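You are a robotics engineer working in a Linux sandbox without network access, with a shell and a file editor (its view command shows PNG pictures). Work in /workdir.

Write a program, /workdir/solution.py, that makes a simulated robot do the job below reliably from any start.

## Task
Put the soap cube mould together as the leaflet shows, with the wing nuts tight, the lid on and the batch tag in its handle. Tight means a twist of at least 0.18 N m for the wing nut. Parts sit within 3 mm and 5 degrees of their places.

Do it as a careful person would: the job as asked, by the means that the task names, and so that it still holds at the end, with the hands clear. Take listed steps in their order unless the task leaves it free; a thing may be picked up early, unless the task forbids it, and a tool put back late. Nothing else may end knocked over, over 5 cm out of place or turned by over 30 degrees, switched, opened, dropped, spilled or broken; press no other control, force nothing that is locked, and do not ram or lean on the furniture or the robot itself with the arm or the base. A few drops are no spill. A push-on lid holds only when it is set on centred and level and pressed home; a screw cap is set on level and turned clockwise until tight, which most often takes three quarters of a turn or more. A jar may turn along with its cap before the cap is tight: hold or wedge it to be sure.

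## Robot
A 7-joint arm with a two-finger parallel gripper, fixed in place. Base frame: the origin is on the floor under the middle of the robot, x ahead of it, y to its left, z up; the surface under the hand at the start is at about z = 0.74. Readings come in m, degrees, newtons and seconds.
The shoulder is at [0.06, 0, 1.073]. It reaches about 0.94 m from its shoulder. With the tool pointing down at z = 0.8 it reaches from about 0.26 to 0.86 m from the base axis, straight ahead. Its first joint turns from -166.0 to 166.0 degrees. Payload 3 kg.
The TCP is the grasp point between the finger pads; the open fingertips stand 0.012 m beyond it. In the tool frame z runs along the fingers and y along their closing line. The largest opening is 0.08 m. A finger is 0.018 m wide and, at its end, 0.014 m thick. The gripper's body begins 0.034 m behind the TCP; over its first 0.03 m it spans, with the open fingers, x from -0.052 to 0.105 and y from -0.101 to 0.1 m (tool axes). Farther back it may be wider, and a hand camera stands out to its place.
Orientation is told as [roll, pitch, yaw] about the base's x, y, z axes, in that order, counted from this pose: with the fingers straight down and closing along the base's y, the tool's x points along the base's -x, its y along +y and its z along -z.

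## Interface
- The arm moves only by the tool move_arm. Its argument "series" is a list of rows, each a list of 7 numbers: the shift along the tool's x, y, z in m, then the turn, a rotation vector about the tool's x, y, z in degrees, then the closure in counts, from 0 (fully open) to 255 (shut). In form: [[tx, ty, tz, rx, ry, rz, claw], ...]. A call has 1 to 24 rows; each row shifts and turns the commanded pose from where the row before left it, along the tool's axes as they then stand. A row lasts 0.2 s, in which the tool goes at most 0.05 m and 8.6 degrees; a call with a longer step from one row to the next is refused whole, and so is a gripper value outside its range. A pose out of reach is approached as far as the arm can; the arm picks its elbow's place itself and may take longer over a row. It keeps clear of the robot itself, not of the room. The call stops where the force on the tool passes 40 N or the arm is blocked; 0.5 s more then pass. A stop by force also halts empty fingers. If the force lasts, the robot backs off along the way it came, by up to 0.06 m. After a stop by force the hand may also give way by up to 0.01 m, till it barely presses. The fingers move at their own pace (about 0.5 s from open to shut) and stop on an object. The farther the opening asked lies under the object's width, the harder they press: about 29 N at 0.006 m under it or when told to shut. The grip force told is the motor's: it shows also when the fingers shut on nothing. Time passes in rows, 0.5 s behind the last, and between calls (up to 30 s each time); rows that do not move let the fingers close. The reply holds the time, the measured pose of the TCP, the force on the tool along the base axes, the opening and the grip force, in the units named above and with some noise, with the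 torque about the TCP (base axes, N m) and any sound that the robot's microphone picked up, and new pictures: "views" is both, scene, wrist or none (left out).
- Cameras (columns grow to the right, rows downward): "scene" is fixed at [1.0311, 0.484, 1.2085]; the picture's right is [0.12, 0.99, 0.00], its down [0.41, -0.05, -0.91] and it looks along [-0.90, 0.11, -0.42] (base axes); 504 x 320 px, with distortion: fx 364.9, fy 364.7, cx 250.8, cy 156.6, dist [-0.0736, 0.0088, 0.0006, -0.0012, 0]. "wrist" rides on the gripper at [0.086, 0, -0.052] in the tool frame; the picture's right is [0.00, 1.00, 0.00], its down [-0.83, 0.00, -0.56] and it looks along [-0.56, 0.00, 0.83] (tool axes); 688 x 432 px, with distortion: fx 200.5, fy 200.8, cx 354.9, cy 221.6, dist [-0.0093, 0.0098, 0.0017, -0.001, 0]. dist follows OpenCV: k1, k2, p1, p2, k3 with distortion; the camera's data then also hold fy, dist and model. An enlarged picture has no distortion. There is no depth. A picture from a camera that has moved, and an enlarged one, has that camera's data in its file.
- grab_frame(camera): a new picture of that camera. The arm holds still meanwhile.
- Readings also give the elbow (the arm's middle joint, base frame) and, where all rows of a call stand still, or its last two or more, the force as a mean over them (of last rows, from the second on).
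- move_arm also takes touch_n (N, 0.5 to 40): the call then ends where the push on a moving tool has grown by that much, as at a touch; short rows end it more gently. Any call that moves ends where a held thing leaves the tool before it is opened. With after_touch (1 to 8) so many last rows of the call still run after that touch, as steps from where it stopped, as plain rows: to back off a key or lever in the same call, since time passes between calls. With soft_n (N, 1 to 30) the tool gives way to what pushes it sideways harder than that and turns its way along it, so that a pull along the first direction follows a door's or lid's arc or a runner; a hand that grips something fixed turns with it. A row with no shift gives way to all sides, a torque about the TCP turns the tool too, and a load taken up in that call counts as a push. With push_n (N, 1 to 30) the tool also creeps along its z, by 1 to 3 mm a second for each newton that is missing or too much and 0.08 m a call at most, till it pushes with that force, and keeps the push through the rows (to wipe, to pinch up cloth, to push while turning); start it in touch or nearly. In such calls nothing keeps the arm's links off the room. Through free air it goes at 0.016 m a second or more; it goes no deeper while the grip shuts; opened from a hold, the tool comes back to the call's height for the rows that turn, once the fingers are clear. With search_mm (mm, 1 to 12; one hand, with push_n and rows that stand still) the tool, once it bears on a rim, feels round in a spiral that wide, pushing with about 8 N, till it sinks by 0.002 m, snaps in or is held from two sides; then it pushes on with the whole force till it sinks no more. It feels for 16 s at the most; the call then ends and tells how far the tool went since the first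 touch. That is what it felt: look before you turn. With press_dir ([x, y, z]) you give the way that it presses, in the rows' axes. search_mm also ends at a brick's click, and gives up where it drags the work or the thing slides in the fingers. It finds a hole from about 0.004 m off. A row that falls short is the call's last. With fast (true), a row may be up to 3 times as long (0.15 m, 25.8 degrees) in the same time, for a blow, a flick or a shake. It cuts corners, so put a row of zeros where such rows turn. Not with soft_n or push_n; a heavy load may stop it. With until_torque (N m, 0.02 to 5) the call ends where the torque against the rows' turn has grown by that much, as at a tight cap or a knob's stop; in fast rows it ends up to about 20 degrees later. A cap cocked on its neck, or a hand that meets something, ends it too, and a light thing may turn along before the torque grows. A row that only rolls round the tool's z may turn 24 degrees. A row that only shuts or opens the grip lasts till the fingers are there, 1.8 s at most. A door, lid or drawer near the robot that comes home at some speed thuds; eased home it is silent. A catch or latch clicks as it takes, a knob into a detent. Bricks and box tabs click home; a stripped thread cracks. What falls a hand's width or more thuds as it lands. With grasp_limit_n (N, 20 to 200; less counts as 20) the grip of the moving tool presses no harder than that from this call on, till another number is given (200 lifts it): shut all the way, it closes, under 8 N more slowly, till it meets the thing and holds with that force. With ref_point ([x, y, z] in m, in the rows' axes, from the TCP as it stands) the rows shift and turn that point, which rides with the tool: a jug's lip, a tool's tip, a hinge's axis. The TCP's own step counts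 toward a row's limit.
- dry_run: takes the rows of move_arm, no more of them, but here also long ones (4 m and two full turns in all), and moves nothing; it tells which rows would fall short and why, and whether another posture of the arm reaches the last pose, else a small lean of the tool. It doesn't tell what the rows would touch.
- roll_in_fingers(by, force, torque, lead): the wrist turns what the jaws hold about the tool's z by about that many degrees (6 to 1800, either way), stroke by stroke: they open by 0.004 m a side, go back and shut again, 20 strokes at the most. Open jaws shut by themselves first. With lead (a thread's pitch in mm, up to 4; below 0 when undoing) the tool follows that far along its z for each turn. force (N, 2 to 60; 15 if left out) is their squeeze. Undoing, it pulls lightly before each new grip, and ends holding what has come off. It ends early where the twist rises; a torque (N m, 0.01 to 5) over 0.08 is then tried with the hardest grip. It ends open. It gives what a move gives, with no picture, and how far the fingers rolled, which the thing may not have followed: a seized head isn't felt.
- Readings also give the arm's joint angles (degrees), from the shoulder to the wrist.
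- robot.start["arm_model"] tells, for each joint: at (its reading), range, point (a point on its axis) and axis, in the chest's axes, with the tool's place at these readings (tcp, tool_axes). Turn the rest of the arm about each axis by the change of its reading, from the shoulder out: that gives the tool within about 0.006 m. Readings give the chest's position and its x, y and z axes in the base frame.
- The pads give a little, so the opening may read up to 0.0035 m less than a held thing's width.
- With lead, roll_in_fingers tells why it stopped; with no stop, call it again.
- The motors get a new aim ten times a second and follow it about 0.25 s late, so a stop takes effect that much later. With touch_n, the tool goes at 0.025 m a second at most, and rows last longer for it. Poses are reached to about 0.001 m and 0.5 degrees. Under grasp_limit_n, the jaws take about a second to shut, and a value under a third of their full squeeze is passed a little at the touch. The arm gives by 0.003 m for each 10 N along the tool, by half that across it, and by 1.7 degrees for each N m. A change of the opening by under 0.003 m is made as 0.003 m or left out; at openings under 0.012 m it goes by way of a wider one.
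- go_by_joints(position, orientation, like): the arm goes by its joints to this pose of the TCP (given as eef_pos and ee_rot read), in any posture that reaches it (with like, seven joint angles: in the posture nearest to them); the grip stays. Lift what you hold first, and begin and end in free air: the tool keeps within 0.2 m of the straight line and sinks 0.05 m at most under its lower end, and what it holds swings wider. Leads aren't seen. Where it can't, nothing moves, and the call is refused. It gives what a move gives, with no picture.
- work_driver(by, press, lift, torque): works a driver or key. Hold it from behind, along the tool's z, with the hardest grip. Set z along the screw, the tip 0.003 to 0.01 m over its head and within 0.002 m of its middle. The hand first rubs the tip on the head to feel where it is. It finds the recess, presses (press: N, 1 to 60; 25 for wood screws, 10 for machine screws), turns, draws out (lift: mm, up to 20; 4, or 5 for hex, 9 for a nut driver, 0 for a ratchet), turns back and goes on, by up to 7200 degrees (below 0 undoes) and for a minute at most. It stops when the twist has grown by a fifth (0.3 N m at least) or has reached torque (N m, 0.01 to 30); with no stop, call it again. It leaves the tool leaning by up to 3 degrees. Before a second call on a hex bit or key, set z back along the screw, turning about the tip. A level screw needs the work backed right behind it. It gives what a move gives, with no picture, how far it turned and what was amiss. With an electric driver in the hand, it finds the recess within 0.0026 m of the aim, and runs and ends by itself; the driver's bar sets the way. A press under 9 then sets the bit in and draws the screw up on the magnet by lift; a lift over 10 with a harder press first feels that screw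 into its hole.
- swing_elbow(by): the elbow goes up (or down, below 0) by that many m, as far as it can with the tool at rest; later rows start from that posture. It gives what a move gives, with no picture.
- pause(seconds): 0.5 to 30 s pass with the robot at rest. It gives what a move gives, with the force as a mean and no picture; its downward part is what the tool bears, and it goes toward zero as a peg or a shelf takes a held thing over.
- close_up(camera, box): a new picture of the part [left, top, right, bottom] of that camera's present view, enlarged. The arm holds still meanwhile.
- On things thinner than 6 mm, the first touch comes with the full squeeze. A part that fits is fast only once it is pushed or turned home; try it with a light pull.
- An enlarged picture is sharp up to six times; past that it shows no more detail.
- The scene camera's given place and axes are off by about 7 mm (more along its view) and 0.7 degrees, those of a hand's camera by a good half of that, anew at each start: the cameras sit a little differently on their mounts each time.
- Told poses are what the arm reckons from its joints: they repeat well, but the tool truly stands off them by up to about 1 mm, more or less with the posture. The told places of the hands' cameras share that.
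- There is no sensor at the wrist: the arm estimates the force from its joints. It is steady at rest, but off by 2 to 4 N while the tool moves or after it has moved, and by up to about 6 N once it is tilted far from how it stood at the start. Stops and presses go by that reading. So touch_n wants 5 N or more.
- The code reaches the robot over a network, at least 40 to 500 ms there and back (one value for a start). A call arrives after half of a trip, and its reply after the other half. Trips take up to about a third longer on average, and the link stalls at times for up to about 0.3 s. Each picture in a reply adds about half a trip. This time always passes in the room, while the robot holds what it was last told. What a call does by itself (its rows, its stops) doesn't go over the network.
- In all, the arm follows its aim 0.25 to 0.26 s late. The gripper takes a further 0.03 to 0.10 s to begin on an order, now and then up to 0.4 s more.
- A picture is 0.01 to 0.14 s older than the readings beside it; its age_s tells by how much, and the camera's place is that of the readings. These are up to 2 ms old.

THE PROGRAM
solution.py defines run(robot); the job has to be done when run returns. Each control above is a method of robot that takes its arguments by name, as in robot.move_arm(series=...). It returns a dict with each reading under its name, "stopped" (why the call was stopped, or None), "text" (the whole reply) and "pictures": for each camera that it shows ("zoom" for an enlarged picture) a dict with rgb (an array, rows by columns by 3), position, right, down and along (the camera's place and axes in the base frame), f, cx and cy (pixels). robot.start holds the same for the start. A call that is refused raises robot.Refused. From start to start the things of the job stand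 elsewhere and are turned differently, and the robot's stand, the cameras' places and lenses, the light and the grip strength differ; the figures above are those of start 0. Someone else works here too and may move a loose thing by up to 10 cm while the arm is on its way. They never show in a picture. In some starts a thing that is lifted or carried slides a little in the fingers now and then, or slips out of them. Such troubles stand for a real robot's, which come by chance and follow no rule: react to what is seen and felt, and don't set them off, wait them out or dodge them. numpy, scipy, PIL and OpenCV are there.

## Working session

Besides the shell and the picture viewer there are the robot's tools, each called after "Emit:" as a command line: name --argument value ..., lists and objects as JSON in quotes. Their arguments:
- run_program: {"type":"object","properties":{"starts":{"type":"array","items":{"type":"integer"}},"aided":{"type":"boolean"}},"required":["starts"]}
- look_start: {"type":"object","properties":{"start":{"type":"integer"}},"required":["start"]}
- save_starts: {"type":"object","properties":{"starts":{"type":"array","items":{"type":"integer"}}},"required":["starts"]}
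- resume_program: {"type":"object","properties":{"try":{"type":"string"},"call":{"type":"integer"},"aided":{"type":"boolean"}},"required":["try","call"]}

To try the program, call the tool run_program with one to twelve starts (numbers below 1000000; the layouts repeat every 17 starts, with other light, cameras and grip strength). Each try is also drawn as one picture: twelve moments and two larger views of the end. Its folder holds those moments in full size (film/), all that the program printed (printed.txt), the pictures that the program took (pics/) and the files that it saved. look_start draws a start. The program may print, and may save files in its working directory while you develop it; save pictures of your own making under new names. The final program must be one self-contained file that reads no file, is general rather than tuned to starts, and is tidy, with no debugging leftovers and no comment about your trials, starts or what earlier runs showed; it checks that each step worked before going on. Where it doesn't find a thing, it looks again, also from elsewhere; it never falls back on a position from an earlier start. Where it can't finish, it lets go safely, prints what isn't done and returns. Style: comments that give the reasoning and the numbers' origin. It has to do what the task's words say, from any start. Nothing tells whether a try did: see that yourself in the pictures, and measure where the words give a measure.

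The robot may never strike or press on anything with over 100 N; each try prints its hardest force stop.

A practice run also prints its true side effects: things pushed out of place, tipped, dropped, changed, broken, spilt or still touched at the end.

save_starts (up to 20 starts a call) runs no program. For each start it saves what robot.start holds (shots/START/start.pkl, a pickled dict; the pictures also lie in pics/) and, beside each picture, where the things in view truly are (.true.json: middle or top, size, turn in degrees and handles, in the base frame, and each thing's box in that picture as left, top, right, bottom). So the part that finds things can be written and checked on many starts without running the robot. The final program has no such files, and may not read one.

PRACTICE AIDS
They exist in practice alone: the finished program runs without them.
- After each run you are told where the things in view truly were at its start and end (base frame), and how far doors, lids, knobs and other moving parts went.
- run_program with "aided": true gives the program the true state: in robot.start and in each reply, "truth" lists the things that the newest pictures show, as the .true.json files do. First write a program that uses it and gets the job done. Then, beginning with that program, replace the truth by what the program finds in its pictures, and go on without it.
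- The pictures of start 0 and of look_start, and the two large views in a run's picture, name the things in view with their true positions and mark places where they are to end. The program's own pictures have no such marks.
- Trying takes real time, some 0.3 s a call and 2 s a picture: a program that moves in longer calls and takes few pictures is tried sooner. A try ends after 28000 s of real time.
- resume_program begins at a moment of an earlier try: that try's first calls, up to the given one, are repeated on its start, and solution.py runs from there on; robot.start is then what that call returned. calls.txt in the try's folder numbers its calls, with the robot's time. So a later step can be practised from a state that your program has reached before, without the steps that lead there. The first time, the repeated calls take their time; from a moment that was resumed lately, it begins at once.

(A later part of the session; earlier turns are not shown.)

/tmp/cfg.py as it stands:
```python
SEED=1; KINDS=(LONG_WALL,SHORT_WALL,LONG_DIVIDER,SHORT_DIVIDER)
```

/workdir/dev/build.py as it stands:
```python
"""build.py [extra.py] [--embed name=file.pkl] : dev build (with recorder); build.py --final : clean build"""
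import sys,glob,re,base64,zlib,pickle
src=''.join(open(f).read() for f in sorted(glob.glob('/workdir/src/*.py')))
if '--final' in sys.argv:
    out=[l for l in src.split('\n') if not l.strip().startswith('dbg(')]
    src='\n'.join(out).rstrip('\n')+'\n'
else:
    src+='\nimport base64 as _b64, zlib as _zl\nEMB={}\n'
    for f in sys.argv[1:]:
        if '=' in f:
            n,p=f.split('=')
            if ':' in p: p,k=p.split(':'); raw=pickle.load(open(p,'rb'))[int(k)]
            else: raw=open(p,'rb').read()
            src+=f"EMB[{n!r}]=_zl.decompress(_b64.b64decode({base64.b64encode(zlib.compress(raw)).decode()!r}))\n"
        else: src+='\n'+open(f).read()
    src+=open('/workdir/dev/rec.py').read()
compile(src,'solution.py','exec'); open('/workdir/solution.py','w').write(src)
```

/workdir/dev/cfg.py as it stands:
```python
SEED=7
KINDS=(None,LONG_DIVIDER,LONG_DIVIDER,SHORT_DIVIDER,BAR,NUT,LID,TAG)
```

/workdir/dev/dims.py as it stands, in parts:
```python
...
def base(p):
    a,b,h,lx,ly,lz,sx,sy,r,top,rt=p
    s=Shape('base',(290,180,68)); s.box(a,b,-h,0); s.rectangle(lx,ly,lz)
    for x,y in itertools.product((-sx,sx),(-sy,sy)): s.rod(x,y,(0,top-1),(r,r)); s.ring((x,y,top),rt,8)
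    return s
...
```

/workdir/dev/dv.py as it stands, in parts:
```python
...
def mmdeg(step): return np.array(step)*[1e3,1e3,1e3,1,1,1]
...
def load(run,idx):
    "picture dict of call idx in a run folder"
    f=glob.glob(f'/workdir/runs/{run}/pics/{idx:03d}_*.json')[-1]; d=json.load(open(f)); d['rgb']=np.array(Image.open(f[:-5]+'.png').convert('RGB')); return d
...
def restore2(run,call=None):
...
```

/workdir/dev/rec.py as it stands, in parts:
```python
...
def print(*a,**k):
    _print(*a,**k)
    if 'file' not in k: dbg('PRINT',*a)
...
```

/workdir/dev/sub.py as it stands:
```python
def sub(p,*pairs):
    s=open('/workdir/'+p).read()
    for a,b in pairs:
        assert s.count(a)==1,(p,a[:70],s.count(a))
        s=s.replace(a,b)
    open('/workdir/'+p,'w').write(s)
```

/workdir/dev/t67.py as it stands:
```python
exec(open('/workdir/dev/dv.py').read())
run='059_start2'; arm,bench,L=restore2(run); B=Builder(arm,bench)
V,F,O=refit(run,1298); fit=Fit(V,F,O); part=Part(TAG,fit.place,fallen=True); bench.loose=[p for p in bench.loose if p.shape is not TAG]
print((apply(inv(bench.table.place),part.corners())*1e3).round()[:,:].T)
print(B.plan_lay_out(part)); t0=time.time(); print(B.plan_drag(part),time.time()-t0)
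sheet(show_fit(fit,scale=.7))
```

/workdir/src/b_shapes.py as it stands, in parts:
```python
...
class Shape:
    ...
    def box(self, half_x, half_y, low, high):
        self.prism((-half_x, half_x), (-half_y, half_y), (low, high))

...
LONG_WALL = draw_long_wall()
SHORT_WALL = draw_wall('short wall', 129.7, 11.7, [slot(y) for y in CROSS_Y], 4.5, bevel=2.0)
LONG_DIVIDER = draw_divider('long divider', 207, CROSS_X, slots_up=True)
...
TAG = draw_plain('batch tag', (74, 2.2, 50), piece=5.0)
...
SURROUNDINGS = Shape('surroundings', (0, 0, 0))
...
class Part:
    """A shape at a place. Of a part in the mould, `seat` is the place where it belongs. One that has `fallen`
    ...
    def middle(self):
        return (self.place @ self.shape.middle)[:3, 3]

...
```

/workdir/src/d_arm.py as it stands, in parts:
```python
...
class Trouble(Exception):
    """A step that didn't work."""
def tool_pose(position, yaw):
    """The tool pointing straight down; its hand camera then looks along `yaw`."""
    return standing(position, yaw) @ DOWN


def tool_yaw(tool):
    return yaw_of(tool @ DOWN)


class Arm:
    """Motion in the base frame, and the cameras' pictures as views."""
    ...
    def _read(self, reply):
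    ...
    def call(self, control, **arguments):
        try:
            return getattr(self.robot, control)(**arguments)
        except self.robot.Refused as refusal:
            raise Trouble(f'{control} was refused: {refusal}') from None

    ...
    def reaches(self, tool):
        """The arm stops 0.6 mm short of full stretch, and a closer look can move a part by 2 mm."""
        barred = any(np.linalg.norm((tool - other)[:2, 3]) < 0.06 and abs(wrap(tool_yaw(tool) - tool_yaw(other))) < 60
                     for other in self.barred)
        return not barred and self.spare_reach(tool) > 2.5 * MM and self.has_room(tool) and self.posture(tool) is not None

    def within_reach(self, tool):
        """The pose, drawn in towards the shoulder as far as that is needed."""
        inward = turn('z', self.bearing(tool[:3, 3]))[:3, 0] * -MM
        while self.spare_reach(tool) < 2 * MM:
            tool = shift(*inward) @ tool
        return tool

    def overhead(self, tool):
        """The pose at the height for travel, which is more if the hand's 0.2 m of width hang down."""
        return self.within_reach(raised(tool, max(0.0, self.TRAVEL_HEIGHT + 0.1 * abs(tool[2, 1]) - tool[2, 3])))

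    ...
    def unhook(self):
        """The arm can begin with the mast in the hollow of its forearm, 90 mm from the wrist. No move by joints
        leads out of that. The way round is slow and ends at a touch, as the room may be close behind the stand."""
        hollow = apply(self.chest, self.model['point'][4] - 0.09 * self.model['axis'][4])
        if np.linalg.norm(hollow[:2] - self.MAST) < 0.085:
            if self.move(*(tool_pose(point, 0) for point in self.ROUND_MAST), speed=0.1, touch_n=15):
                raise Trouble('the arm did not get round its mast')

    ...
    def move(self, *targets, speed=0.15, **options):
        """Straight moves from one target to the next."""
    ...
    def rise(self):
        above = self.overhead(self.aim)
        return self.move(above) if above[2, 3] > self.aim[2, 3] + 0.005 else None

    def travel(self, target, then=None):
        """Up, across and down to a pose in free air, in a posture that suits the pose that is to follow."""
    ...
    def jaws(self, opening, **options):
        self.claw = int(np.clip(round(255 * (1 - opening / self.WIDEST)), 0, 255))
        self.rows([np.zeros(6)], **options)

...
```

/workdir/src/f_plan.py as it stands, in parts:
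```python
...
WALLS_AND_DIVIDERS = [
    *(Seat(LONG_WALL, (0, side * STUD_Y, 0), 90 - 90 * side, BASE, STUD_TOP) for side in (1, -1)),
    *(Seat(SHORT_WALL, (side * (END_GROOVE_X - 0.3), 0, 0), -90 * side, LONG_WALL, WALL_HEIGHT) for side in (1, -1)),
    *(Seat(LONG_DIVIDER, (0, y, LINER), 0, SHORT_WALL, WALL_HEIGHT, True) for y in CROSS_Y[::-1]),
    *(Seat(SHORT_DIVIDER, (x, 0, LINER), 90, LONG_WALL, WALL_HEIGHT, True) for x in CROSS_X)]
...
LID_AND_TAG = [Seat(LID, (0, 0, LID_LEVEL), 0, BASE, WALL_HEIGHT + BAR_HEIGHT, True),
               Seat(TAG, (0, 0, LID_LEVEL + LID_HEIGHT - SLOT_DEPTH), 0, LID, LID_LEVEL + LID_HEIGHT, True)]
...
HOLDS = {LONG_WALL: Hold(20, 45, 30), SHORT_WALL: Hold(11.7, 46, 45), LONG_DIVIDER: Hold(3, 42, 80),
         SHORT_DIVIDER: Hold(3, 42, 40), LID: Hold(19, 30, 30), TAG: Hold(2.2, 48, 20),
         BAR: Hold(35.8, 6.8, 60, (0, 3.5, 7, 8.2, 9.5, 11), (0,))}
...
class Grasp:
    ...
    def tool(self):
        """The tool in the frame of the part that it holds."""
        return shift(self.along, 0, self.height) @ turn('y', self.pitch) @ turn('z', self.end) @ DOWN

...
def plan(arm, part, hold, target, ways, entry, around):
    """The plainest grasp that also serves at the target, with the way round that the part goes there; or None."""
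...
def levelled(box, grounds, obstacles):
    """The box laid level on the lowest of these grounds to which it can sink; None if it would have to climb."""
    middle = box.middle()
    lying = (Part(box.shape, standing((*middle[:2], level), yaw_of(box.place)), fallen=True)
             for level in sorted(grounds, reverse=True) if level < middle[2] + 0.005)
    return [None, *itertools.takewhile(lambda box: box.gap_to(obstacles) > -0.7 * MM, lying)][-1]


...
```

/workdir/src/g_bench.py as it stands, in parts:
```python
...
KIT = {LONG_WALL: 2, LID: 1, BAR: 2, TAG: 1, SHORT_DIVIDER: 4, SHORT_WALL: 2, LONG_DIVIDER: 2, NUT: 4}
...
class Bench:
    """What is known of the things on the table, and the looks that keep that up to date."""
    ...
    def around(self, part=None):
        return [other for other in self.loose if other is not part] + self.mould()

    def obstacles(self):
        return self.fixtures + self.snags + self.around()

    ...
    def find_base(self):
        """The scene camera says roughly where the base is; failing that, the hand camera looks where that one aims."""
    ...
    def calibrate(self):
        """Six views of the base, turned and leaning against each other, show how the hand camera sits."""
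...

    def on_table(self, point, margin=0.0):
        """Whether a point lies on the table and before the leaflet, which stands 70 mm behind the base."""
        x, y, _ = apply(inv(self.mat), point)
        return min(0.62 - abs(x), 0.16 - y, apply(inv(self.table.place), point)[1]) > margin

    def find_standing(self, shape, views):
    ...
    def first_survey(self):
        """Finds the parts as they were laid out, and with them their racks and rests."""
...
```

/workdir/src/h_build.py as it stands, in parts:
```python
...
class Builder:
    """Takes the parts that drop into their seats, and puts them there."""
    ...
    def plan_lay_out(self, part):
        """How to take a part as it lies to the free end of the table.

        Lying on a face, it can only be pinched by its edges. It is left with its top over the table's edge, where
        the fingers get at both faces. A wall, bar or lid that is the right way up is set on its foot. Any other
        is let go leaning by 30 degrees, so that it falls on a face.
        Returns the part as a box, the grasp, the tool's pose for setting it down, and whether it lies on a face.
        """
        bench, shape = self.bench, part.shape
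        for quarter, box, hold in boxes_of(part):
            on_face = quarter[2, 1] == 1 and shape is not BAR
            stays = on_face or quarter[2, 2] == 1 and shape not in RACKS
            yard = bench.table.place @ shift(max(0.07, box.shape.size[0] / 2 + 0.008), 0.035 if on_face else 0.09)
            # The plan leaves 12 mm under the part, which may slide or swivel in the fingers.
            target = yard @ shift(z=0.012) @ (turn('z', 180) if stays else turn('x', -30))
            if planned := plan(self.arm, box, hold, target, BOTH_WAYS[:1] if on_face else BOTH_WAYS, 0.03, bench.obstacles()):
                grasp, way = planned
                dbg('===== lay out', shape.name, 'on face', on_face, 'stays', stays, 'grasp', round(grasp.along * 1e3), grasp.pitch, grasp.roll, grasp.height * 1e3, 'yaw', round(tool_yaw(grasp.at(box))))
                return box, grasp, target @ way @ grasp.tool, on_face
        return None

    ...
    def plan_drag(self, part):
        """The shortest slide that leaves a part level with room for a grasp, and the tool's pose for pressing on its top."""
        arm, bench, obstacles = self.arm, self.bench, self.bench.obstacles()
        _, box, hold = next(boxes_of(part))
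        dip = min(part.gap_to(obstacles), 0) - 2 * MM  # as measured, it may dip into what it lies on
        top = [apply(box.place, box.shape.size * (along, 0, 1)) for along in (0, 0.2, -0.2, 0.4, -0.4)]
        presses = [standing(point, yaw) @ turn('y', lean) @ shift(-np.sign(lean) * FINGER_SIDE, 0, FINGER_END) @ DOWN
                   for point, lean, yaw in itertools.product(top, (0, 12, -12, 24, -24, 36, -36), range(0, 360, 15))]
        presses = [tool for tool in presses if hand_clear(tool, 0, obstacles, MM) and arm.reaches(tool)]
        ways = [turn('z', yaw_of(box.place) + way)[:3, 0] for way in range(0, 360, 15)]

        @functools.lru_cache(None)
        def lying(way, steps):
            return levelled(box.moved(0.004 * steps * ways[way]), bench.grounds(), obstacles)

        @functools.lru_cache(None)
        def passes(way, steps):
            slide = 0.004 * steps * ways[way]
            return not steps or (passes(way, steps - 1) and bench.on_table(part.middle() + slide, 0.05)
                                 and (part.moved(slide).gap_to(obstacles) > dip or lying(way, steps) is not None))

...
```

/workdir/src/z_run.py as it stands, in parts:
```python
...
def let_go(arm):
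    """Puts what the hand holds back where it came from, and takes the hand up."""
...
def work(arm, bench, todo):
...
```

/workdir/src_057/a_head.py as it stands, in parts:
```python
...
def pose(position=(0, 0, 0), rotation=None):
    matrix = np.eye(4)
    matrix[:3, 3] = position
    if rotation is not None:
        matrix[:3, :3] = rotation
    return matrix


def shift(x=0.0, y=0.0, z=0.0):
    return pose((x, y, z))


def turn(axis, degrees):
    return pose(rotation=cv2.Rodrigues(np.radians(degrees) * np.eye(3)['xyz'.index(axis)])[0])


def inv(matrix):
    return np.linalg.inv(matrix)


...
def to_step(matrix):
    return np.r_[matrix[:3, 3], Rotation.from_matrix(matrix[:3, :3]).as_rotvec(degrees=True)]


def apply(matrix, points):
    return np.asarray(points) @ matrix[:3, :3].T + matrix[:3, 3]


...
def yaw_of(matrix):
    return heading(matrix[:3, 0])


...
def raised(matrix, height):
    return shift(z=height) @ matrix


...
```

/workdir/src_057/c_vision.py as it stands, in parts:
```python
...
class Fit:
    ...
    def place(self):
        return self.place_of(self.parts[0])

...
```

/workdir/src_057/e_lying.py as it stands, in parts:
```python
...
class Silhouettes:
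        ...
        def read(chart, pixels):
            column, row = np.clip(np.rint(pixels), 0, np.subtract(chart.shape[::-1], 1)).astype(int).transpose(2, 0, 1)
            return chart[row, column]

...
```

View /workdir/m1.png

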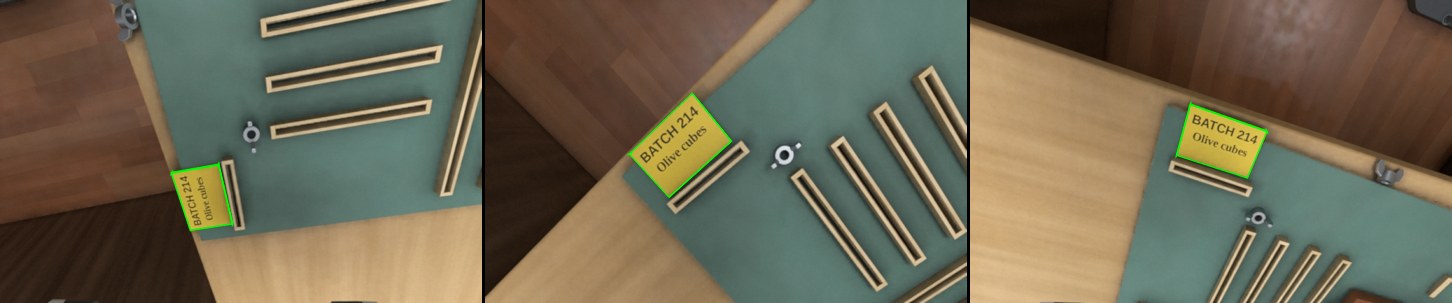

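```bash
cd /workdir && grep -n "on_table" src/*.py | cut -c1-170; cat > /tmp/e1.py <<'E'
exec(open('/workdir/dev/sub.py').read())
sub('src/g_bench.py',
("""    def on_table(self, point, margin=0.0):
        \"\"\"Whether a point lies on the table and before the leaflet, which stands 70 mm behind the base.\"\"\"
        x, y, _ = apply(inv(self.mat), point)
        return min(0.62 - abs(x), 0.16 - y, apply(inv(self.table.place), point)[1]) > margin
""","""    def inset(self, point):
        \"\"\"How far a point lies within the table's edges and before the leaflet, which stands 70 mm behind the base.\"\"\"
        x, y, _ = apply(inv(self.mat), point)
        return min(0.62 - abs(x), 0.16 - y, apply(inv(self.table.place), point)[1])

    def on_table(self, point):
        return self.inset(point) > 0
"""),
("return self.fixtures + self.snags + self.around()","return self.fixtures + self.snags + self.around()"))
sub('src/h_build.py',
("""        ways = [turn('z', yaw_of(box.place) + way)[:3, 0] for way in range(0, 360, 15)]
""","""        ways = [turn('z', yaw_of(box.place) + way)[:3, 0] for way in range(0, 360, 15)]
        safe_inset = min(0.05, bench.inset(part.middle()) - 0.004)
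"""),
("bench.on_table(part.middle() + slide, 0.05)","bench.inset(part.middle() + slide) > safe_inset"),
("""            yard = bench.table.place @ shift(max(0.07, box.shape.size[0] / 2 + 0.008), 0.035 if on_face else 0.09)
            # The plan leaves 12 mm under the part, which may slide or swivel in the fingers.
            target = yard @ shift(z=0.012) @ (turn('z', 180) if stays else turn('x', -30))
""","""            # There are 0.23 m between mat and counter. A longer part overlaps the mat, in front of the tag's rack.
            half = box.shape.size[0] / 2
            x = min(max(0.07, half + 0.008), 0.225 - half)
            yard = bench.table.place @ shift(x, 0.035 if on_face else 0.09 if x > half else 0.05)
            # The plan leaves 12 mm under the part, which may slide or swivel in the fingers.
            target = yard @ shift(z=0.012) @ (turn('z', 180) if stays else turn('x', -30))
"""))
E
python3 /tmp/e1.py; python3 dev/t67.py | tail -8
cat > dev/t68.py <<'E'
# toppled long walls: is there a lay-out plan, and a grasp at the table's edge afterwards?
exec(open('/workdir/dev/dv.py').read())
def dbg(*a): pass
seen=set()
for d in sorted(glob.glob('/workdir/runs/05[467]_*')):
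    s=int(d.split('start')[1])%17
    if s in seen or s%2!=int(sys.argv[1]): continue
    seen.add(s); run=os.path.basename(d); S=pickle.load(open(d+'/states.pkl','rb')); arm,bench,L=restore2(run,min(S)); B=Builder(arm,bench); arm.surroundings=[Part(SURROUNDINGS,bench.mat)]
    print(s,end=' ')
    for shape,seats in ((LONG_WALL,WALLS_AND_DIVIDERS[:2]),(SHORT_WALL,WALLS_AND_DIVIDERS[2:4]),(LONG_DIVIDER,WALLS_AND_DIVIDERS[4:6]),(TAG,LID_AND_TAG[1:])):
        L_,T_,H_=shape.size; x=min(max(.07,L_/2+.008),.225-L_/2); r=''
        for face in (0,180):
            p=Part(shape,bench.table.place@shift(x,.005+H_/2,T_/2)@turn('x',90)@turn('z',face),fallen=True)
            for seat in seats:
                r+='+' if plan(arm,p,HOLDS[shape],bench.base@seat.place,seat.ways,seat.entry,[o for o in bench.obstacles()]) else '-'
        print(shape.name,r,end=' ')
    print(flush=True)
E
(python3 dev/t68.py 0 > /tmp/a.txt & python3 dev/t68.py 1 > /tmp/b.txt; wait); cat /tmp/a.txt /tmp/b.txt
```

```text
src/g_bench.py:124:    def on_table(self, point, margin=0.0):
src/g_bench.py:173:            if self.missing(shape) and self.on_table(spot) and all(np.linalg.norm((spot - other)[:2]) > 0.06 for other in seen):
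src/g_bench.py:197:        lies = (box for box in Silhouettes(shape, views, self.white, self.around()).places() if self.on_table(Part(shape, box).middle()))
src/g_bench.py:232:        spots = list(filter(self.on_table, self.ground.spots))[:7]
src/h_build.py:174:            return not steps or (passes(way, steps - 1) and bench.on_table(part.middle() + slide, 0.05)
 [ 54.   4.  54.   4.  55.   5.  55.   5.]
 [ 12.  12.  10.   9.  12.  12.  10.  10.]]
None
===== drag batch tag by [39.99 -0.9   0.  ] lean 0.0 yaw 0.0 at [ 0.08 -0.09 14.5 ]
(array([[-1.  ,  0.  ,  0.  ,  0.55],
       [ 0.  ,  1.  ,  0.  ,  0.48],
       [-0.  ,  0.  , -1.  ,  0.76],
       [ 0.  ,  0.  ,  0.  ,  1.  ]]), array([ 0.04, -0.  ,  0.  ])) 8.109575271606445
16 long wall ++++ short wall ++++ long divider ++++ batch tag ++ 
0 long wall ++++ short wall ++++ long divider ++++ batch tag ++ 
2 long wall ++++ short wall ++++ long divider ++++ batch tag ++ 
4 long wall ++++ short wall ++++ long divider ++++ batch tag ++ 
6 long wall ++++ short wall ++++ long divider ++++ batch tag ++ 
12 long wall ++++ short wall ++++ long divider ++++ batch tag ++ 
14 long wall ++++ short wall ++++ long divider ++++ batch tag ++ 
8 long wall ++++ short wall ++++ long divider ++++ batch tag ++ 
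10 long wall ++++ short wall ++++ long divider ++++ batch tag ++ 
15 long wall ++++ short wall ++++ long divider ++++ batch tag ++ 
1 long wall ++++ short wall ++++ long divider ++++ batch tag ++ 
3 long wall ++++ short wall ++++ long divider ++++ batch tag ++ 
5 long wall ++++ short wall ++++ long divider ++++ batch tag ++ 
13 long wall ++++ short wall ++++ long divider ++++ batch tag ++ 
9 long wall ++++ short wall ++++ long divider ++++ batch tag ++ 
7 long wall ++++ short wall ++++ long divider ++++ batch tag ++ 
11 long wall ++++ short wall ++++ long divider ++++ batch tag ++ 
```

```bash
cd /workdir && diff -rq src src_057; grep -n "SURROUNDINGS\|def inset\|safe_inset" src/*.py | cut -c1-150; ls runs | tail -3; cat dev/rep.py | head -30
```

```text
Files src/b_shapes.py and src_057/b_shapes.py differ
Files src/d_arm.py and src_057/d_arm.py differ
Files src/f_plan.py and src_057/f_plan.py differ
Files src/g_bench.py and src_057/g_bench.py differ
Files src/h_build.py and src_057/h_build.py differ
Files src/i_nuts.py and src_057/i_nuts.py differ
Files src/z_run.py and src_057/z_run.py differ
src/b_shapes.py:241:SURROUNDINGS = Shape('surroundings', (0, 0, 0))
src/b_shapes.py:242:SURROUNDINGS.block((-2000, -600), (-2000, 2000), (-1000, 2000))
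src/b_shapes.py:243:SURROUNDINGS.block((660, 2000), (-2000, 2000), (-1000, 55))
src/b_shapes.py:244:SURROUNDINGS.block((725, 2000), (-2000, 2000), (-1000, 2000))
src/b_shapes.py:245:SURROUNDINGS.solid([(x, y, z) for x in (-220, 260) for y, z in ((175, -9), (333, 265), (450, -9))])
src/g_bench.py:89:        arm.surroundings = [Part(SURROUNDINGS, self.mat)]
src/g_bench.py:124:    def inset(self, point):
src/h_build.py:169:        safe_inset = min(0.05, bench.inset(part.middle()) - 0.004)
src/h_build.py:178:            return not steps or (passes(way, steps - 1) and bench.inset(part.middle() + slide) > safe_inset
059_start4
059_start7
059_start9
"rep.py RUNPREFIX: short report on each try of a batch"
import sys,glob,re
for d in sorted(glob.glob(f'/workdir/runs/{sys.argv[1]}*'),key=lambda d:int(d.split('start')[-1])):
    T=open(d+'/dbg.txt').read().split('\n'); s=int(d.split('start')[-1]); steps=[]
    for l in T:
        if '=====' in l: steps.append([''.join(w[0] for w in l.split('=====')[1].split('grasp')[0].split('[')[0].split()),0])
        elif '  down ' in l: steps[-1][1]+=1
    print(s,f'L{s%17}',' '.join(f'{a}{b or ""}' for a,b in steps))
    for l in T:
        if 'PRINT' in l or 'Error' in l or ('stopped:' in l and not re.search('changed by as much|torque grew',l)): print('    ',l[:150])
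```

```bash
cd /workdir && cat > dev/x_topple.py <<'E'
def drop_tilted(arm,goal,f,roll):
    arm.rise(); a=arm.aim; b=arm.overhead(goal); p=a[:3,3]+f*(b[:3,3]-a[:3,3])
    for r in (roll,-roll):
        t=arm.within_reach(pose(p-(0,0,.05),a[:3,:3])@turn('x',r))
        if arm.reaches(t): break
    arm.move(t,rest=1); arm.jaws(arm.opening+.025); arm.load=None; dbg('INJECTED TOPPLE',round(f,2),r); arm.rise(); arm.travel(arm.within_reach(tool_pose(arm.aim[:3,3],tool_yaw(a))))
def drop_rising(arm,h):
    a=arm.aim; n=max(1,int(round(h/.03))); path=[arm.within_reach(raised(a,.03*(k+1))) for k in range(min(n+1,6))]
    steps=[to_step(inv(p)@q) for p,q in zip([a,*path],path)]
    op=int(round(255*(1-(arm.opening+.012)/.08)))
    r=arm.call('move_arm',series=[[*map(float,s),arm.claw if i<n-1 else op] for i,s in enumerate(steps)])
    arm.claw=op; arm._read(r); arm.aim=arm.tool; arm.load=None; dbg('INJECTED DROP',n)
TRIES=4
class Done(Exception): pass
def run(robot):
    arm=Arm(robot); bench=Bench(arm); todo=[*WALLS_AND_DIVIDERS[:2],LID_AND_TAG[1]]
    rng=np.random.default_rng(int(abs(arm.tool[0,3])*1e4)+SEED)
    pending=[todo[rng.integers(2)],todo[2]]
    _bring=Bench.bring
    def bring(self,shape,in_hand,place):
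        if todo[0] in pending:
            pending.remove(todo[0]); load=arm.load; goal=bench.base@place@inv(in_hand)
            if shape is TAG: drop_rising(arm,rng.uniform(.02,.12))
            else: drop_tilted(arm,goal,rng.uniform(0,.45),rng.choice((-26,26)))
            arm.jaws(0); arm.load=load; raise Trouble('injected '+shape.name)
        r=_bring(self,shape,in_hand,place)
        if shape is TAG: print('TAG IN HAND',mmdeg(to_step(inv(in_hand)@r[1])).round(1)); raise Done
        return r
    Bench.bring=bring
    arm.unhook(); bench.find_base(); bench.calibrate(); bench.first_survey()
    while todo:
        try: work(arm,bench,todo)
        except Done: return
        except Trouble as e:
            print('GAVE UP',todo[0].shape.name,e); let_go(arm); s=todo.pop(0); KIT[s.shape]-=1
    let_go(arm)
E
python3 dev/build.py dev/cfg.py dev/x_topple.py && echo built
```

```text
built
```

Emit:
run_program --starts '[1,2,3,9,12,16]'

```text
start 1: the program ran to its end; ended at 452 s after 253 calls; force stops 0; side effects: wj mould tag is still touched; picture: runs/060_start1/film.png
truly, at the start (base frame, m): cube mould base middle [0.16, 0.622, 0.793], turned 0.0 degrees; long mould wall middle [-0.158, 0.519, 0.774], turned -3.0 degrees; short mould wall middle [0.515, 0.557, 0.774], turned -90.0 degrees; long divider middle [0.455, 0.702, 0.771], turned 0.0 degrees; clamp bar middle [0.16, 0.487, 0.762], turned 90.0 degrees; long mould wall middle [-0.097, 0.415, 0.774], turned -8.0 degrees; short mould wall middle [0.56, 0.558, 0.774], turned 90.0 degrees; long divider middle [0.455, 0.66, 0.771], turned 0.0 degrees; clamp bar middle [0.16, 0.425, 0.762], turned 90.0 degrees; short divider middle [0.345, 0.557, 0.771], turned 90.0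 degrees; short divider middle [0.386, 0.557, 0.771], turned 90.0 degrees; short divider middle [0.427, 0.557, 0.771], turned 90.0 degrees; short divider middle [0.468, 0.557, 0.771], turned 90.0 degrees; mould lid middle [-0.13, 0.685, 0.767], turned -8.0 degrees; batch tag middle [0.53, 0.443, 0.774], turned 0.0 degrees; wing nut middle [0.347, 0.442, 0.758], turned -175.0 degrees
truly, at the end (base frame, m): cube mould base middle [0.16, 0.622, 0.793], turned 0.0 degrees; long mould wall middle [0.16, 0.692, 0.794], turned 0.0 degrees; short mould wall middle [0.515, 0.557, 0.774], turned -90.0 degrees; long divider middle [0.455, 0.702, 0.771], turned 0.0 degrees; clamp bar middle [0.163, 0.431, 0.772], turned 0.0 degrees; long mould wall middle [0.16, 0.552, 0.794], turned -180.0 degrees; short mould wall middle [0.56, 0.558, 0.774], turned 90.0 degrees; long divider middle [0.455, 0.66, 0.771], turned 0.0 degrees; clamp bar middle [0.174, 0.424, 0.762], turned 87.0 degrees; short divider middle [0.345, 0.557, 0.771], turned 90.0 degrees; short divider middle [0.386, 0.557, 0.771], turned 90.0 degrees; short divider middle [0.427, 0.557, 0.771], turned 90.0 degrees; short divider middle [0.468, 0.557, 0.771], turned 90.0 degrees; mould lid middle [-0.13, 0.685, 0.767], turned -8.0 degrees; batch tag middle [0.159, 0.622, 0.895], turned 0.0 degrees; wing nut middle [0.347, 0.442, 0.758], turned -175.0 degrees
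injected long wall; looking again
injected batch tag; looking again
TAG IN HAND [-0.5  0.2  1.   0.3  0.  -0. ]
real s 522 cpu 95

start 2: the program ran to its end; ended at 419 s after 248 calls; force stops 0; side effects: wj mould tag is still touched; picture: runs/060_start2/film.png
truly, at the start (base frame, m): cube mould base middle [0.185, 0.721, 0.793], turned -1.0 degrees; long mould wall middle [-0.098, 0.623, 0.774], turned -1.0 degrees; short mould wall middle [0.538, 0.647, 0.774], turned -91.0 degrees; long divider middle [0.482, 0.793, 0.771], turned -1.0 degrees; clamp bar middle [0.182, 0.586, 0.762], turned 89.0 degrees; long mould wall middle [-0.143, 0.581, 0.774], turned 1.0 degrees; short mould wall middle [0.583, 0.646, 0.774], turned 89.0 degrees; long divider middle [0.481, 0.751, 0.771], turned -1.0 degrees; clamp bar middle [0.18, 0.524, 0.762], turned 89.0 degrees; short divider middle [0.368, 0.651, 0.771], turned 89.0 degrees; short divider middle [0.409, 0.65, 0.771], turned 89.0 degrees; short divider middle [0.45, 0.649, 0.771], turned 89.0 degrees; short divider middle [0.491, 0.648, 0.771], turned 89.0 degrees; mould lid middle [-0.099, 0.748, 0.767], turned -1.0 degrees; batch tag middle [0.55, 0.531, 0.774], turned -1.0 degrees; wing nut middle [0.471, 0.488, 0.758], turned -170.0 degrees
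truly, at the end (base frame, m): cube mould base middle [0.185, 0.721, 0.793], turned -2.0 degrees; long mould wall middle [0.187, 0.791, 0.794], turned -1.0 degrees; short mould wall middle [0.538, 0.647, 0.774], turned -91.0 degrees; long divider middle [0.482, 0.793, 0.771], turned -1.0 degrees; clamp bar middle [0.181, 0.532, 0.772], turned -2.0 degrees; long mould wall middle [0.183, 0.651, 0.794], turned 179.0 degrees; short mould wall middle [0.583, 0.646, 0.774], turned 89.0 degrees; long divider middle [0.481, 0.751, 0.771], turned -1.0 degrees; clamp bar middle [0.18, 0.524, 0.762], turned 88.0 degrees; short divider middle [0.368, 0.651, 0.771], turned 89.0 degrees; short divider middle [0.409, 0.65, 0.771], turned 89.0 degrees; short divider middle [0.45, 0.649, 0.771], turned 89.0 degrees; short divider middle [0.491, 0.648, 0.771], turned 89.0 degrees; mould lid middle [-0.099, 0.748, 0.767], turned -1.0 degrees; batch tag middle [0.185, 0.721, 0.895], turned -2.0 degrees; wing nut middle [0.471, 0.488, 0.758], turned -170.0 degrees
injected long wall; looking again
injected batch tag; looking again
TAG IN HAND [ 0.7  0.1  0.2  0.  -0.3 -0. ]
real s 466 cpu 95

start 3: the program ran to its end; ended at 380 s after 220 calls; force stops 0; side effects: wj mould tag is still touched; picture: runs/060_start3/film.png
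truly, at the start (base frame, m): cube mould base middle [0.116, 0.678, 0.793], turned -1.0 degrees; long mould wall middle [-0.166, 0.579, 0.774], turned -1.0 degrees; short mould wall middle [0.469, 0.605, 0.774], turned -91.0 degrees; long divider middle [0.413, 0.752, 0.771], turned -1.0 degrees; clamp bar middle [0.113, 0.543, 0.762], turned 89.0 degrees; long mould wall middle [-0.21, 0.469, 0.774], turned 171.0 degrees; short mould wall middle [0.515, 0.604, 0.774], turned 89.0 degrees; long divider middle [0.412, 0.71, 0.771], turned -1.0 degrees; clamp bar middle [0.112, 0.481, 0.762], turned 89.0 degrees; short divider middle [0.299, 0.609, 0.771], turned 89.0 degrees; short divider middle [0.34, 0.608, 0.771], turned 89.0 degrees; short divider middle [0.381, 0.607, 0.771], turned 89.0 degrees; short divider middle [0.422, 0.606, 0.771], turned 89.0 degrees; mould lid middle [-0.188, 0.718, 0.767], turned -179.0 degrees; batch tag middle [0.482, 0.49, 0.774], turned -1.0 degrees; wing nut middle [0.247, 0.5, 0.758], turned 89.0 degrees
truly, at the end (base frame, m): cube mould base middle [0.116, 0.678, 0.793], turned -1.0 degrees; long mould wall middle [0.118, 0.748, 0.794], turned -1.0 degrees; short mould wall middle [0.469, 0.605, 0.774], turned -91.0 degrees; long divider middle [0.413, 0.752, 0.771], turned -1.0 degrees; clamp bar middle [0.112, 0.489, 0.772], turned -1.0 degrees; long mould wall middle [0.114, 0.608, 0.794], turned 179.0 degrees; short mould wall middle [0.515, 0.604, 0.774], turned 89.0 degrees; long divider middle [0.412, 0.71, 0.771], turned -1.0 degrees; clamp bar middle [0.112, 0.481, 0.762], turned 89.0 degrees; short divider middle [0.299, 0.609, 0.771], turned 89.0 degrees; short divider middle [0.34, 0.608, 0.771], turned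 89.0 degrees; short divider middle [0.381, 0.607, 0.771], turned 89.0 degrees; short divider middle [0.422, 0.606, 0.771], turned 89.0 degrees; mould lid middle [-0.188, 0.718, 0.767], turned -179.0 degrees; batch tag middle [0.116, 0.678, 0.895], turned -1.0 degrees; wing nut middle [0.247, 0.5, 0.758], turned 89.0 degrees
injected long wall; looking again
injected batch tag; looking again
TAG IN HAND [-0.  -0.2  0.3 -0.2  0.  -0.1]
real s 404 cpu 70

start 9: the program ran to its end; ended at 678 s after 353 calls; force stops 0; side effects: wj mould tag is still touched; picture: runs/060_start9/film.png
truly, at the start (base frame, m): cube mould base middle [0.411, 0.601, 0.793], turned -45.0 degrees; long mould wall middle [0.139, 0.724, 0.774], turned -45.0 degrees; short mould wall middle [0.617, 0.304, 0.774], turned -135.0 degrees; long divider middle [0.677, 0.449, 0.771], turned -45.0 degrees; clamp bar middle [0.316, 0.505, 0.762], turned 45.0 degrees; long mould wall middle [0.1, 0.685, 0.774], turned 135.0 degrees; short mould wall middle [0.649, 0.272, 0.774], turned 45.0 degrees; long divider middle [0.647, 0.419, 0.771], turned -45.0 degrees; clamp bar middle [0.272, 0.461, 0.762], turned 45.0 degrees; short divider middle [0.496, 0.424, 0.771], turned 45.0 degrees; short divider middle [0.525, 0.395, 0.771], turned 45.0 degrees; short divider middle [0.554, 0.366, 0.771], turned 45.0 degrees; short divider middle [0.583, 0.337, 0.771], turned 45.0 degrees; mould lid middle [0.237, 0.827, 0.767], turned -47.0 degrees; batch tag middle [0.546, 0.212, 0.774], turned -45.0 degrees; wing nut middle [0.165, 0.527, 0.758], turned -106.0 degrees
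truly, at the end (base frame, m): cube mould base middle [0.411, 0.6, 0.793], turned -45.0 degrees; long mould wall middle [0.46, 0.65, 0.794], turned -45.0 degrees; short mould wall middle [0.617, 0.304, 0.774], turned -135.0 degrees; long divider middle [0.677, 0.449, 0.771], turned -45.0 degrees; clamp bar middle [0.279, 0.465, 0.772], turned -45.0 degrees; long mould wall middle [0.361, 0.551, 0.794], turned -45.0 degrees; short mould wall middle [0.649, 0.272, 0.774], turned 45.0 degrees; long divider middle [0.647, 0.419, 0.771], turned -45.0 degrees; clamp bar middle [0.272, 0.461, 0.762], turned 45.0 degrees; short divider middle [0.496, 0.424, 0.771], turned 45.0 degrees; short divider middle [0.525, 0.395, 0.771], turned 45.0 degrees; short divider middle [0.554, 0.366, 0.771], turned 45.0 degrees; short divider middle [0.583, 0.337, 0.771], turned 45.0 degrees; mould lid middle [0.237, 0.827, 0.767], turned -47.0 degrees; batch tag middle [0.41, 0.6, 0.894], turned 135.0 degrees; wing nut middle [0.165, 0.527, 0.758], turned -106.0 degrees
injected long wall; looking again
injected batch tag; looking again
the fingers missed the batch tag; looking again
TAG IN HAND [ 1.1  0.  -0.   0.  -0.1  0. ]
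real s 677 cpu 125

start 12: the program ran to its end; ended at 509 s after 283 calls; force stops 0; side effects: wj mould tag is still touched; picture: runs/060_start12/film.png
truly, at the start (base frame, m): cube mould base middle [0.215, 0.62, 0.793], turned 0.0 degrees; long mould wall middle [-0.065, 0.515, 0.774], turned 0.0 degrees; short mould wall middle [0.57, 0.555, 0.774], turned -90.0 degrees; long divider middle [0.51, 0.7, 0.771], turned 0.0 degrees; clamp bar middle [0.215, 0.485, 0.762], turned 90.0 degrees; long mould wall middle [-0.151, 0.42, 0.774], turned 4.0 degrees; short mould wall middle [0.615, 0.555, 0.774], turned 90.0 degrees; long divider middle [0.51, 0.658, 0.771], turned 0.0 degrees; clamp bar middle [0.215, 0.423, 0.762], turned 90.0 degrees; short divider middle [0.4, 0.555, 0.771], turned 90.0 degrees; short divider middle [0.441, 0.555, 0.771], turned 90.0 degrees; short divider middle [0.482, 0.555, 0.771], turned 90.0 degrees; short divider middle [0.523, 0.555, 0.771], turned 90.0 degrees; mould lid middle [-0.097, 0.665, 0.767], turned -158.0 degrees; batch tag middle [0.585, 0.44, 0.774], turned 0.0 degrees; wing nut middle [0.355, 0.405, 0.758], turned -128.0 degrees
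truly, at the end (base frame, m): cube mould base middle [0.215, 0.62, 0.793], turned 0.0 degrees; long mould wall middle [0.216, 0.69, 0.794], turned 0.0 degrees; short mould wall middle [0.57, 0.555, 0.774], turned -90.0 degrees; long divider middle [0.51, 0.7, 0.771], turned 0.0 degrees; clamp bar middle [0.216, 0.431, 0.772], turned 0.0 degrees; long mould wall middle [0.216, 0.55, 0.794], turned -180.0 degrees; short mould wall middle [0.615, 0.555, 0.774], turned 90.0 degrees; long divider middle [0.51, 0.658, 0.771], turned 0.0 degrees; clamp bar middle [0.215, 0.423, 0.762], turned 90.0 degrees; short divider middle [0.4, 0.555, 0.771], turned 90.0 degrees; short divider middle [0.441, 0.555, 0.771], turned 90.0 degrees; short divider middle [0.482, 0.555, 0.771], turned 90.0 degrees; short divider middle [0.523, 0.555, 0.771], turned 90.0 degrees; mould lid middle [-0.097, 0.665, 0.767], turned -158.0 degrees; batch tag middle [0.215, 0.62, 0.895], turned 0.0 degrees; wing nut middle [0.355, 0.405, 0.758], turned -128.0 degrees
injected long wall; looking again
injected batch tag; looking again
TAG IN HAND [-0.   0.3  0.7  0.1 -0.  -0.2]
real s 576 cpu 112

start 16: the program ran to its end; ended at 870 s after 401 calls; force stops 0; side effects: wj mould side1 on the floor; wj mould tag is still touched; picture: runs/060_start16/film.png
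truly, at the start (base frame, m): cube mould base middle [0.215, 0.67, 0.793], turned 0.0 degrees; long mould wall middle [-0.151, 0.554, 0.774], turned -3.0 degrees; short mould wall middle [0.57, 0.605, 0.774], turned -90.0 degrees; long divider middle [0.51, 0.75, 0.771], turned 0.0 degrees; clamp bar middle [0.215, 0.535, 0.762], turned 90.0 degrees; long mould wall middle [-0.149, 0.477, 0.774], turned -10.0 degrees; short mould wall middle [0.615, 0.605, 0.774], turned 90.0 degrees; long divider middle [0.51, 0.708, 0.771], turned 0.0 degrees; clamp bar middle [0.215, 0.473, 0.762], turned 90.0 degrees; short divider middle [0.4, 0.605, 0.771], turned 90.0 degrees; short divider middle [0.441, 0.605, 0.771], turned 90.0 degrees; short divider middle [0.482, 0.605, 0.771], turned 90.0 degrees; short divider middle [0.523, 0.605, 0.771], turned 90.0 degrees; mould lid middle [-0.14, 0.731, 0.767], turned -53.0 degrees; batch tag middle [0.585, 0.49, 0.774], turned 0.0 degrees; wing nut middle [0.641, 0.42, 0.747], turned 5.0 degrees
truly, at the end (base frame, m): cube mould base middle [0.215, 0.67, 0.793], turned 0.0 degrees; long mould wall middle [0.216, 0.74, 0.794], turned 0.0 degrees; short mould wall middle [0.57, 0.605, 0.774], turned -90.0 degrees; long divider middle [0.51, 0.75, 0.771], turned 0.0 degrees; clamp bar middle [0.216, 0.481, 0.772], turned 1.0 degrees; short mould wall middle [0.615, 0.605, 0.774], turned 90.0 degrees; long divider middle [0.51, 0.708, 0.771], turned 0.0 degrees; clamp bar middle [0.215, 0.473, 0.762], turned 92.0 degrees; short divider middle [0.4, 0.605, 0.771], turned 90.0 degrees; short divider middle [0.441, 0.605, 0.771], turned 90.0 degrees; short divider middle [0.482, 0.605, 0.771], turned 90.0 degrees; short divider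 middle [0.523, 0.605, 0.771], turned 90.0 degrees; mould lid middle [-0.14, 0.731, 0.767], turned -53.0 degrees; batch tag middle [0.216, 0.67, 0.894], turned 0.0 degrees; wing nut middle [0.635, 0.429, 0.747], turned 9.0 degrees; wing nut middle [0.527, 0.423, 0.747], turned -6.0 degrees
injected long wall; looking again
the long wall is not where it was moved to; looking again
the hand finds no room at the long wall; looking again
GAVE UP long wall the fingers missed the long wall
injected batch tag; looking again
TAG IN HAND [-0.6  0.4  0.1  0.1  0.3 -0. ]
real s 896 cpu 295
```

```bash
cd /workdir && for s in 9 16; do echo == $s; grep -v "  mould \[\|  mat \[\|stopped: stopped in row .*changed" runs/060_start$s/dbg.txt | sed -n '/INJECTED TOPPLE/,/INJECTED DROP/p' | cut -c1-175 | grep -v "mould again" | head -42; done; grep -h "lay out long\|drag long" runs/060_start{1,2,3,12}/dbg.txt | cut -c1-120
```

```text
== 9
[92|46] INJECTED TOPPLE 0.19 -26
[96|46] PRINT injected long wall; looking again
[104|57]   in seat [-1.62  0.66 11.56 -1.98  0.14  0.02] 0.51
[132|141]   measured long wall near [161.05 667.12 770.41] at [160.24 668.56 760.44] tilt 90.47 yaw -44.66 fallen True 0.87
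[132|141] survey 6 views, missing ['wing nut']
[132|141] ===== lay out long wall on face True stays True grasp 0 0 0 17.0 yaw 135
[138|141]   at ground [ 0.02 -0.09  4.64  0.23 -0.09 -0.16] [ 0.2  0.5 -0.7]
[140|141]   lifted 50.1 [ 1.5  0.5 -4.1] [-0.25  0.16  0.  ]
[144|141]   set down [ 0.74  0.17 10.66  0.2  -0.2   0.2 ] [-0.6 -2.3  2.1] 49.9
[148|141]   pinched 49.9 [-0.3 -1.5  0.7] 752.4
[162|210]   measured long wall near [613.2   71.85 752.66] at [590.96  50.66 751.1 ] tilt 89.86 yaw -45.08 fallen True 0.86
[162|210] ===== long wall grasp 6 0 0 45.0 yaw -45 way 0.0 fallen t 290.2
[169|210]   lifted 19.8 [ 2.8 -0.7 -1.7] [ 0.16 -0.39  0.38]
[180|214]   down  [0. 0. 0.] [-0.06 -0.31 53.74 -0.17  1.33  0.  ] [-0.6  1.8  3.7] lowest -31.56
[185|216]   down  [0. 0. 0.] [-0.16 -1.42 51.33  0.18  0.2   0.05] [ 0.  -0.9 -1.3] lowest -31.59
[190|218]   down  [0. 0. 0.] [ 0.85 -0.93  0.75 -0.22 -0.08 -0.02] [-1.3 -2.9  4.1] lowest -31.34
[194|220]   in seat [ 0.49 -0.42  0.64 -0.03 -0.03  0.03] 0.85
[194|220] ===== batch tag grasp 0 0 0 48.0 yaw -45 way 0.0  t 367.6
[198|221]   part  [ 1.05 -0.31 -0.07 -0.07 -0.03 -0.31] 0.86 0.81 56
[203|221]   lifted 1.5 [-0.3  0.1 -1.6] [-0.11 -0.21 -0.02]
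[204|221] INJECTED DROP 3
== 16
[97|48] INJECTED TOPPLE 0.43 26
[101|48] PRINT injected long wall; looking again
[109|59]   in seat [-0.83  1.21 12.9  -1.54 -0.13  0.46] 0.4
[137|121]   measured long wall near [  3.19 516.66 769.01] at [  2.74 517.24 768.88] tilt 90.34 yaw -10.32 fallen True 0.96
[137|121] survey 6 views, missing ['wing nut']
[137|121] ===== lay out long wall on face True stays True grasp 0 4 0 17.0 yaw 170
[143|121]   at ground [ 0.2  -0.03  4.64  0.17  0.   -0.04] [0.5 0.6 0.7]
[145|121]   lifted 50.0 [ 0.8 -0.1 -2.5] [0.04 0.21 0.08]
[149|121]   set down [-1.98 -0.87  4.82  0.11 -0.1  -0.13] [ 0.4 -0.4  2.5] 50.0
[153|121]   pinched 50.0 [-0.7 -0.3  0.9] 752.6
[167|172]   measured long wall near [731.44 437.33 751.85] at [631.31 424.8  755.54] tilt 110.73 yaw 0.11 fallen True 0.42
[167|172] PRINT the long wall is not where it was moved to; looking again
[174|183]   in seat [-0.95  1.46 12.86 -1.47 -0.2   0.72] 0.41
[199|257]   measured long wall near [417.78 428.48 767.99] at [397.41 416.02 754.61] tilt 91.74 yaw -179.92 fallen True 0.49
[209|320]   measured long wall near [286.87 436.81 776.04] at [276.95 415.74 751.74] tilt 87.6 yaw 179.91 fallen True 0.48
[219|387]   measured long wall near [124.78 432.83 768.37] at [ 57.41 425.76 753.18] tilt 86.75 yaw 179.93 fallen True 0.51
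[229|444]   measured long wall near [218.32 439.46 781.05] at [237.74 426.4  759.06] tilt 87.61 yaw 0.05 fallen True 0.55
[239|521]   measured long wall near [ 37.88 446.17 800.57] at [ 50.16 418.22 767.52] tilt 148.08 yaw -179.92 fallen True 0.41
[249|570]   measured long wall near [214.35 670.26 768.85] at [219.7  757.06 769.58] tilt 110.45 yaw 0.09 fallen True 0.56
[249|570] survey 5 views, missing ['wing nut']
[249|570] PRINT the hand finds no room at the long wall; looking again
[256|581]   in seat [-1.05  1.32 12.76 -1.46  0.09  0.37] 0.4
[284|667]   measured long wall near [410.08 425.1  768.65] at [390.14 415.92 753.94] tilt 91.36 yaw -179.98 fallen True 0.49
[294|742]   measured long wall near [ 57.29 432.59 770.91] at [ 63.24 420.33 758.47] tilt 96.86 yaw -0.19 fallen True 0.54
[304|825]   measured long wall near [-38.79 459.68 812.72] at [-44.9  426.21 754.38] tilt 84.56 yaw -179.9 fallen True 0.56
[314|888]   measured long wall near [272.74 433.03 755.4 ] at [270.32 426.38 751.85] tilt 87.91 yaw 0.03 fallen True 0.5
[324|949]   measured long wall near [194.81 435.87 784.7 ] at [220.89 421.61 767.46] tilt 155.68 yaw -0.03 fallen True 0.37
[334|998]   measured long wall near [214.26 670.47 768.85] at [220.38 757.36 768.81] tilt 69.27 yaw -180.0 fallen True 0.55
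[334|998] survey 6 views, missing ['wing nut']
[334|998] ===== lay out long wall on face True stays True grasp 0 4 0 17.0 yaw -180
[340|998]   at ground [ 0.42 -0.23  2.34 -0.16  0.09  0.07] [-0.3 -0.6  2.8]
[342|998]   lifted 0.0 [ 0.  -0.7 -1.4] [0.25 0.   0.12]
[342|998] PRINT GAVE UP long wall the fingers missed the long wall
[345|998] ===== batch tag grasp 0 0 0 48.0 yaw 0 way 0.0  t 779.4
[349|999]   part  [-0.16  2.21  0.17  0.03 -0.06 -0.07] 0.86 0.74 56
[354|999]   lifted 1.2 [-0.6 -0.2 -0.3] [0.19 0.11 0.17]
[355|999] INJECTED DROP 4
[133|135] ===== lay out long wall on face True stays True grasp 0 0 0 17.0 yaw 172
[134|159] ===== lay out long wall on face True stays True grasp 0 0 -6 20.0 yaw -179
[137|155] ===== lay out long wall on face True stays True grasp 0 0 0 17.0 yaw -176
[167|230] ===== lay out long wall on face True stays True grasp 0 0 0 17.0 yaw 0
```

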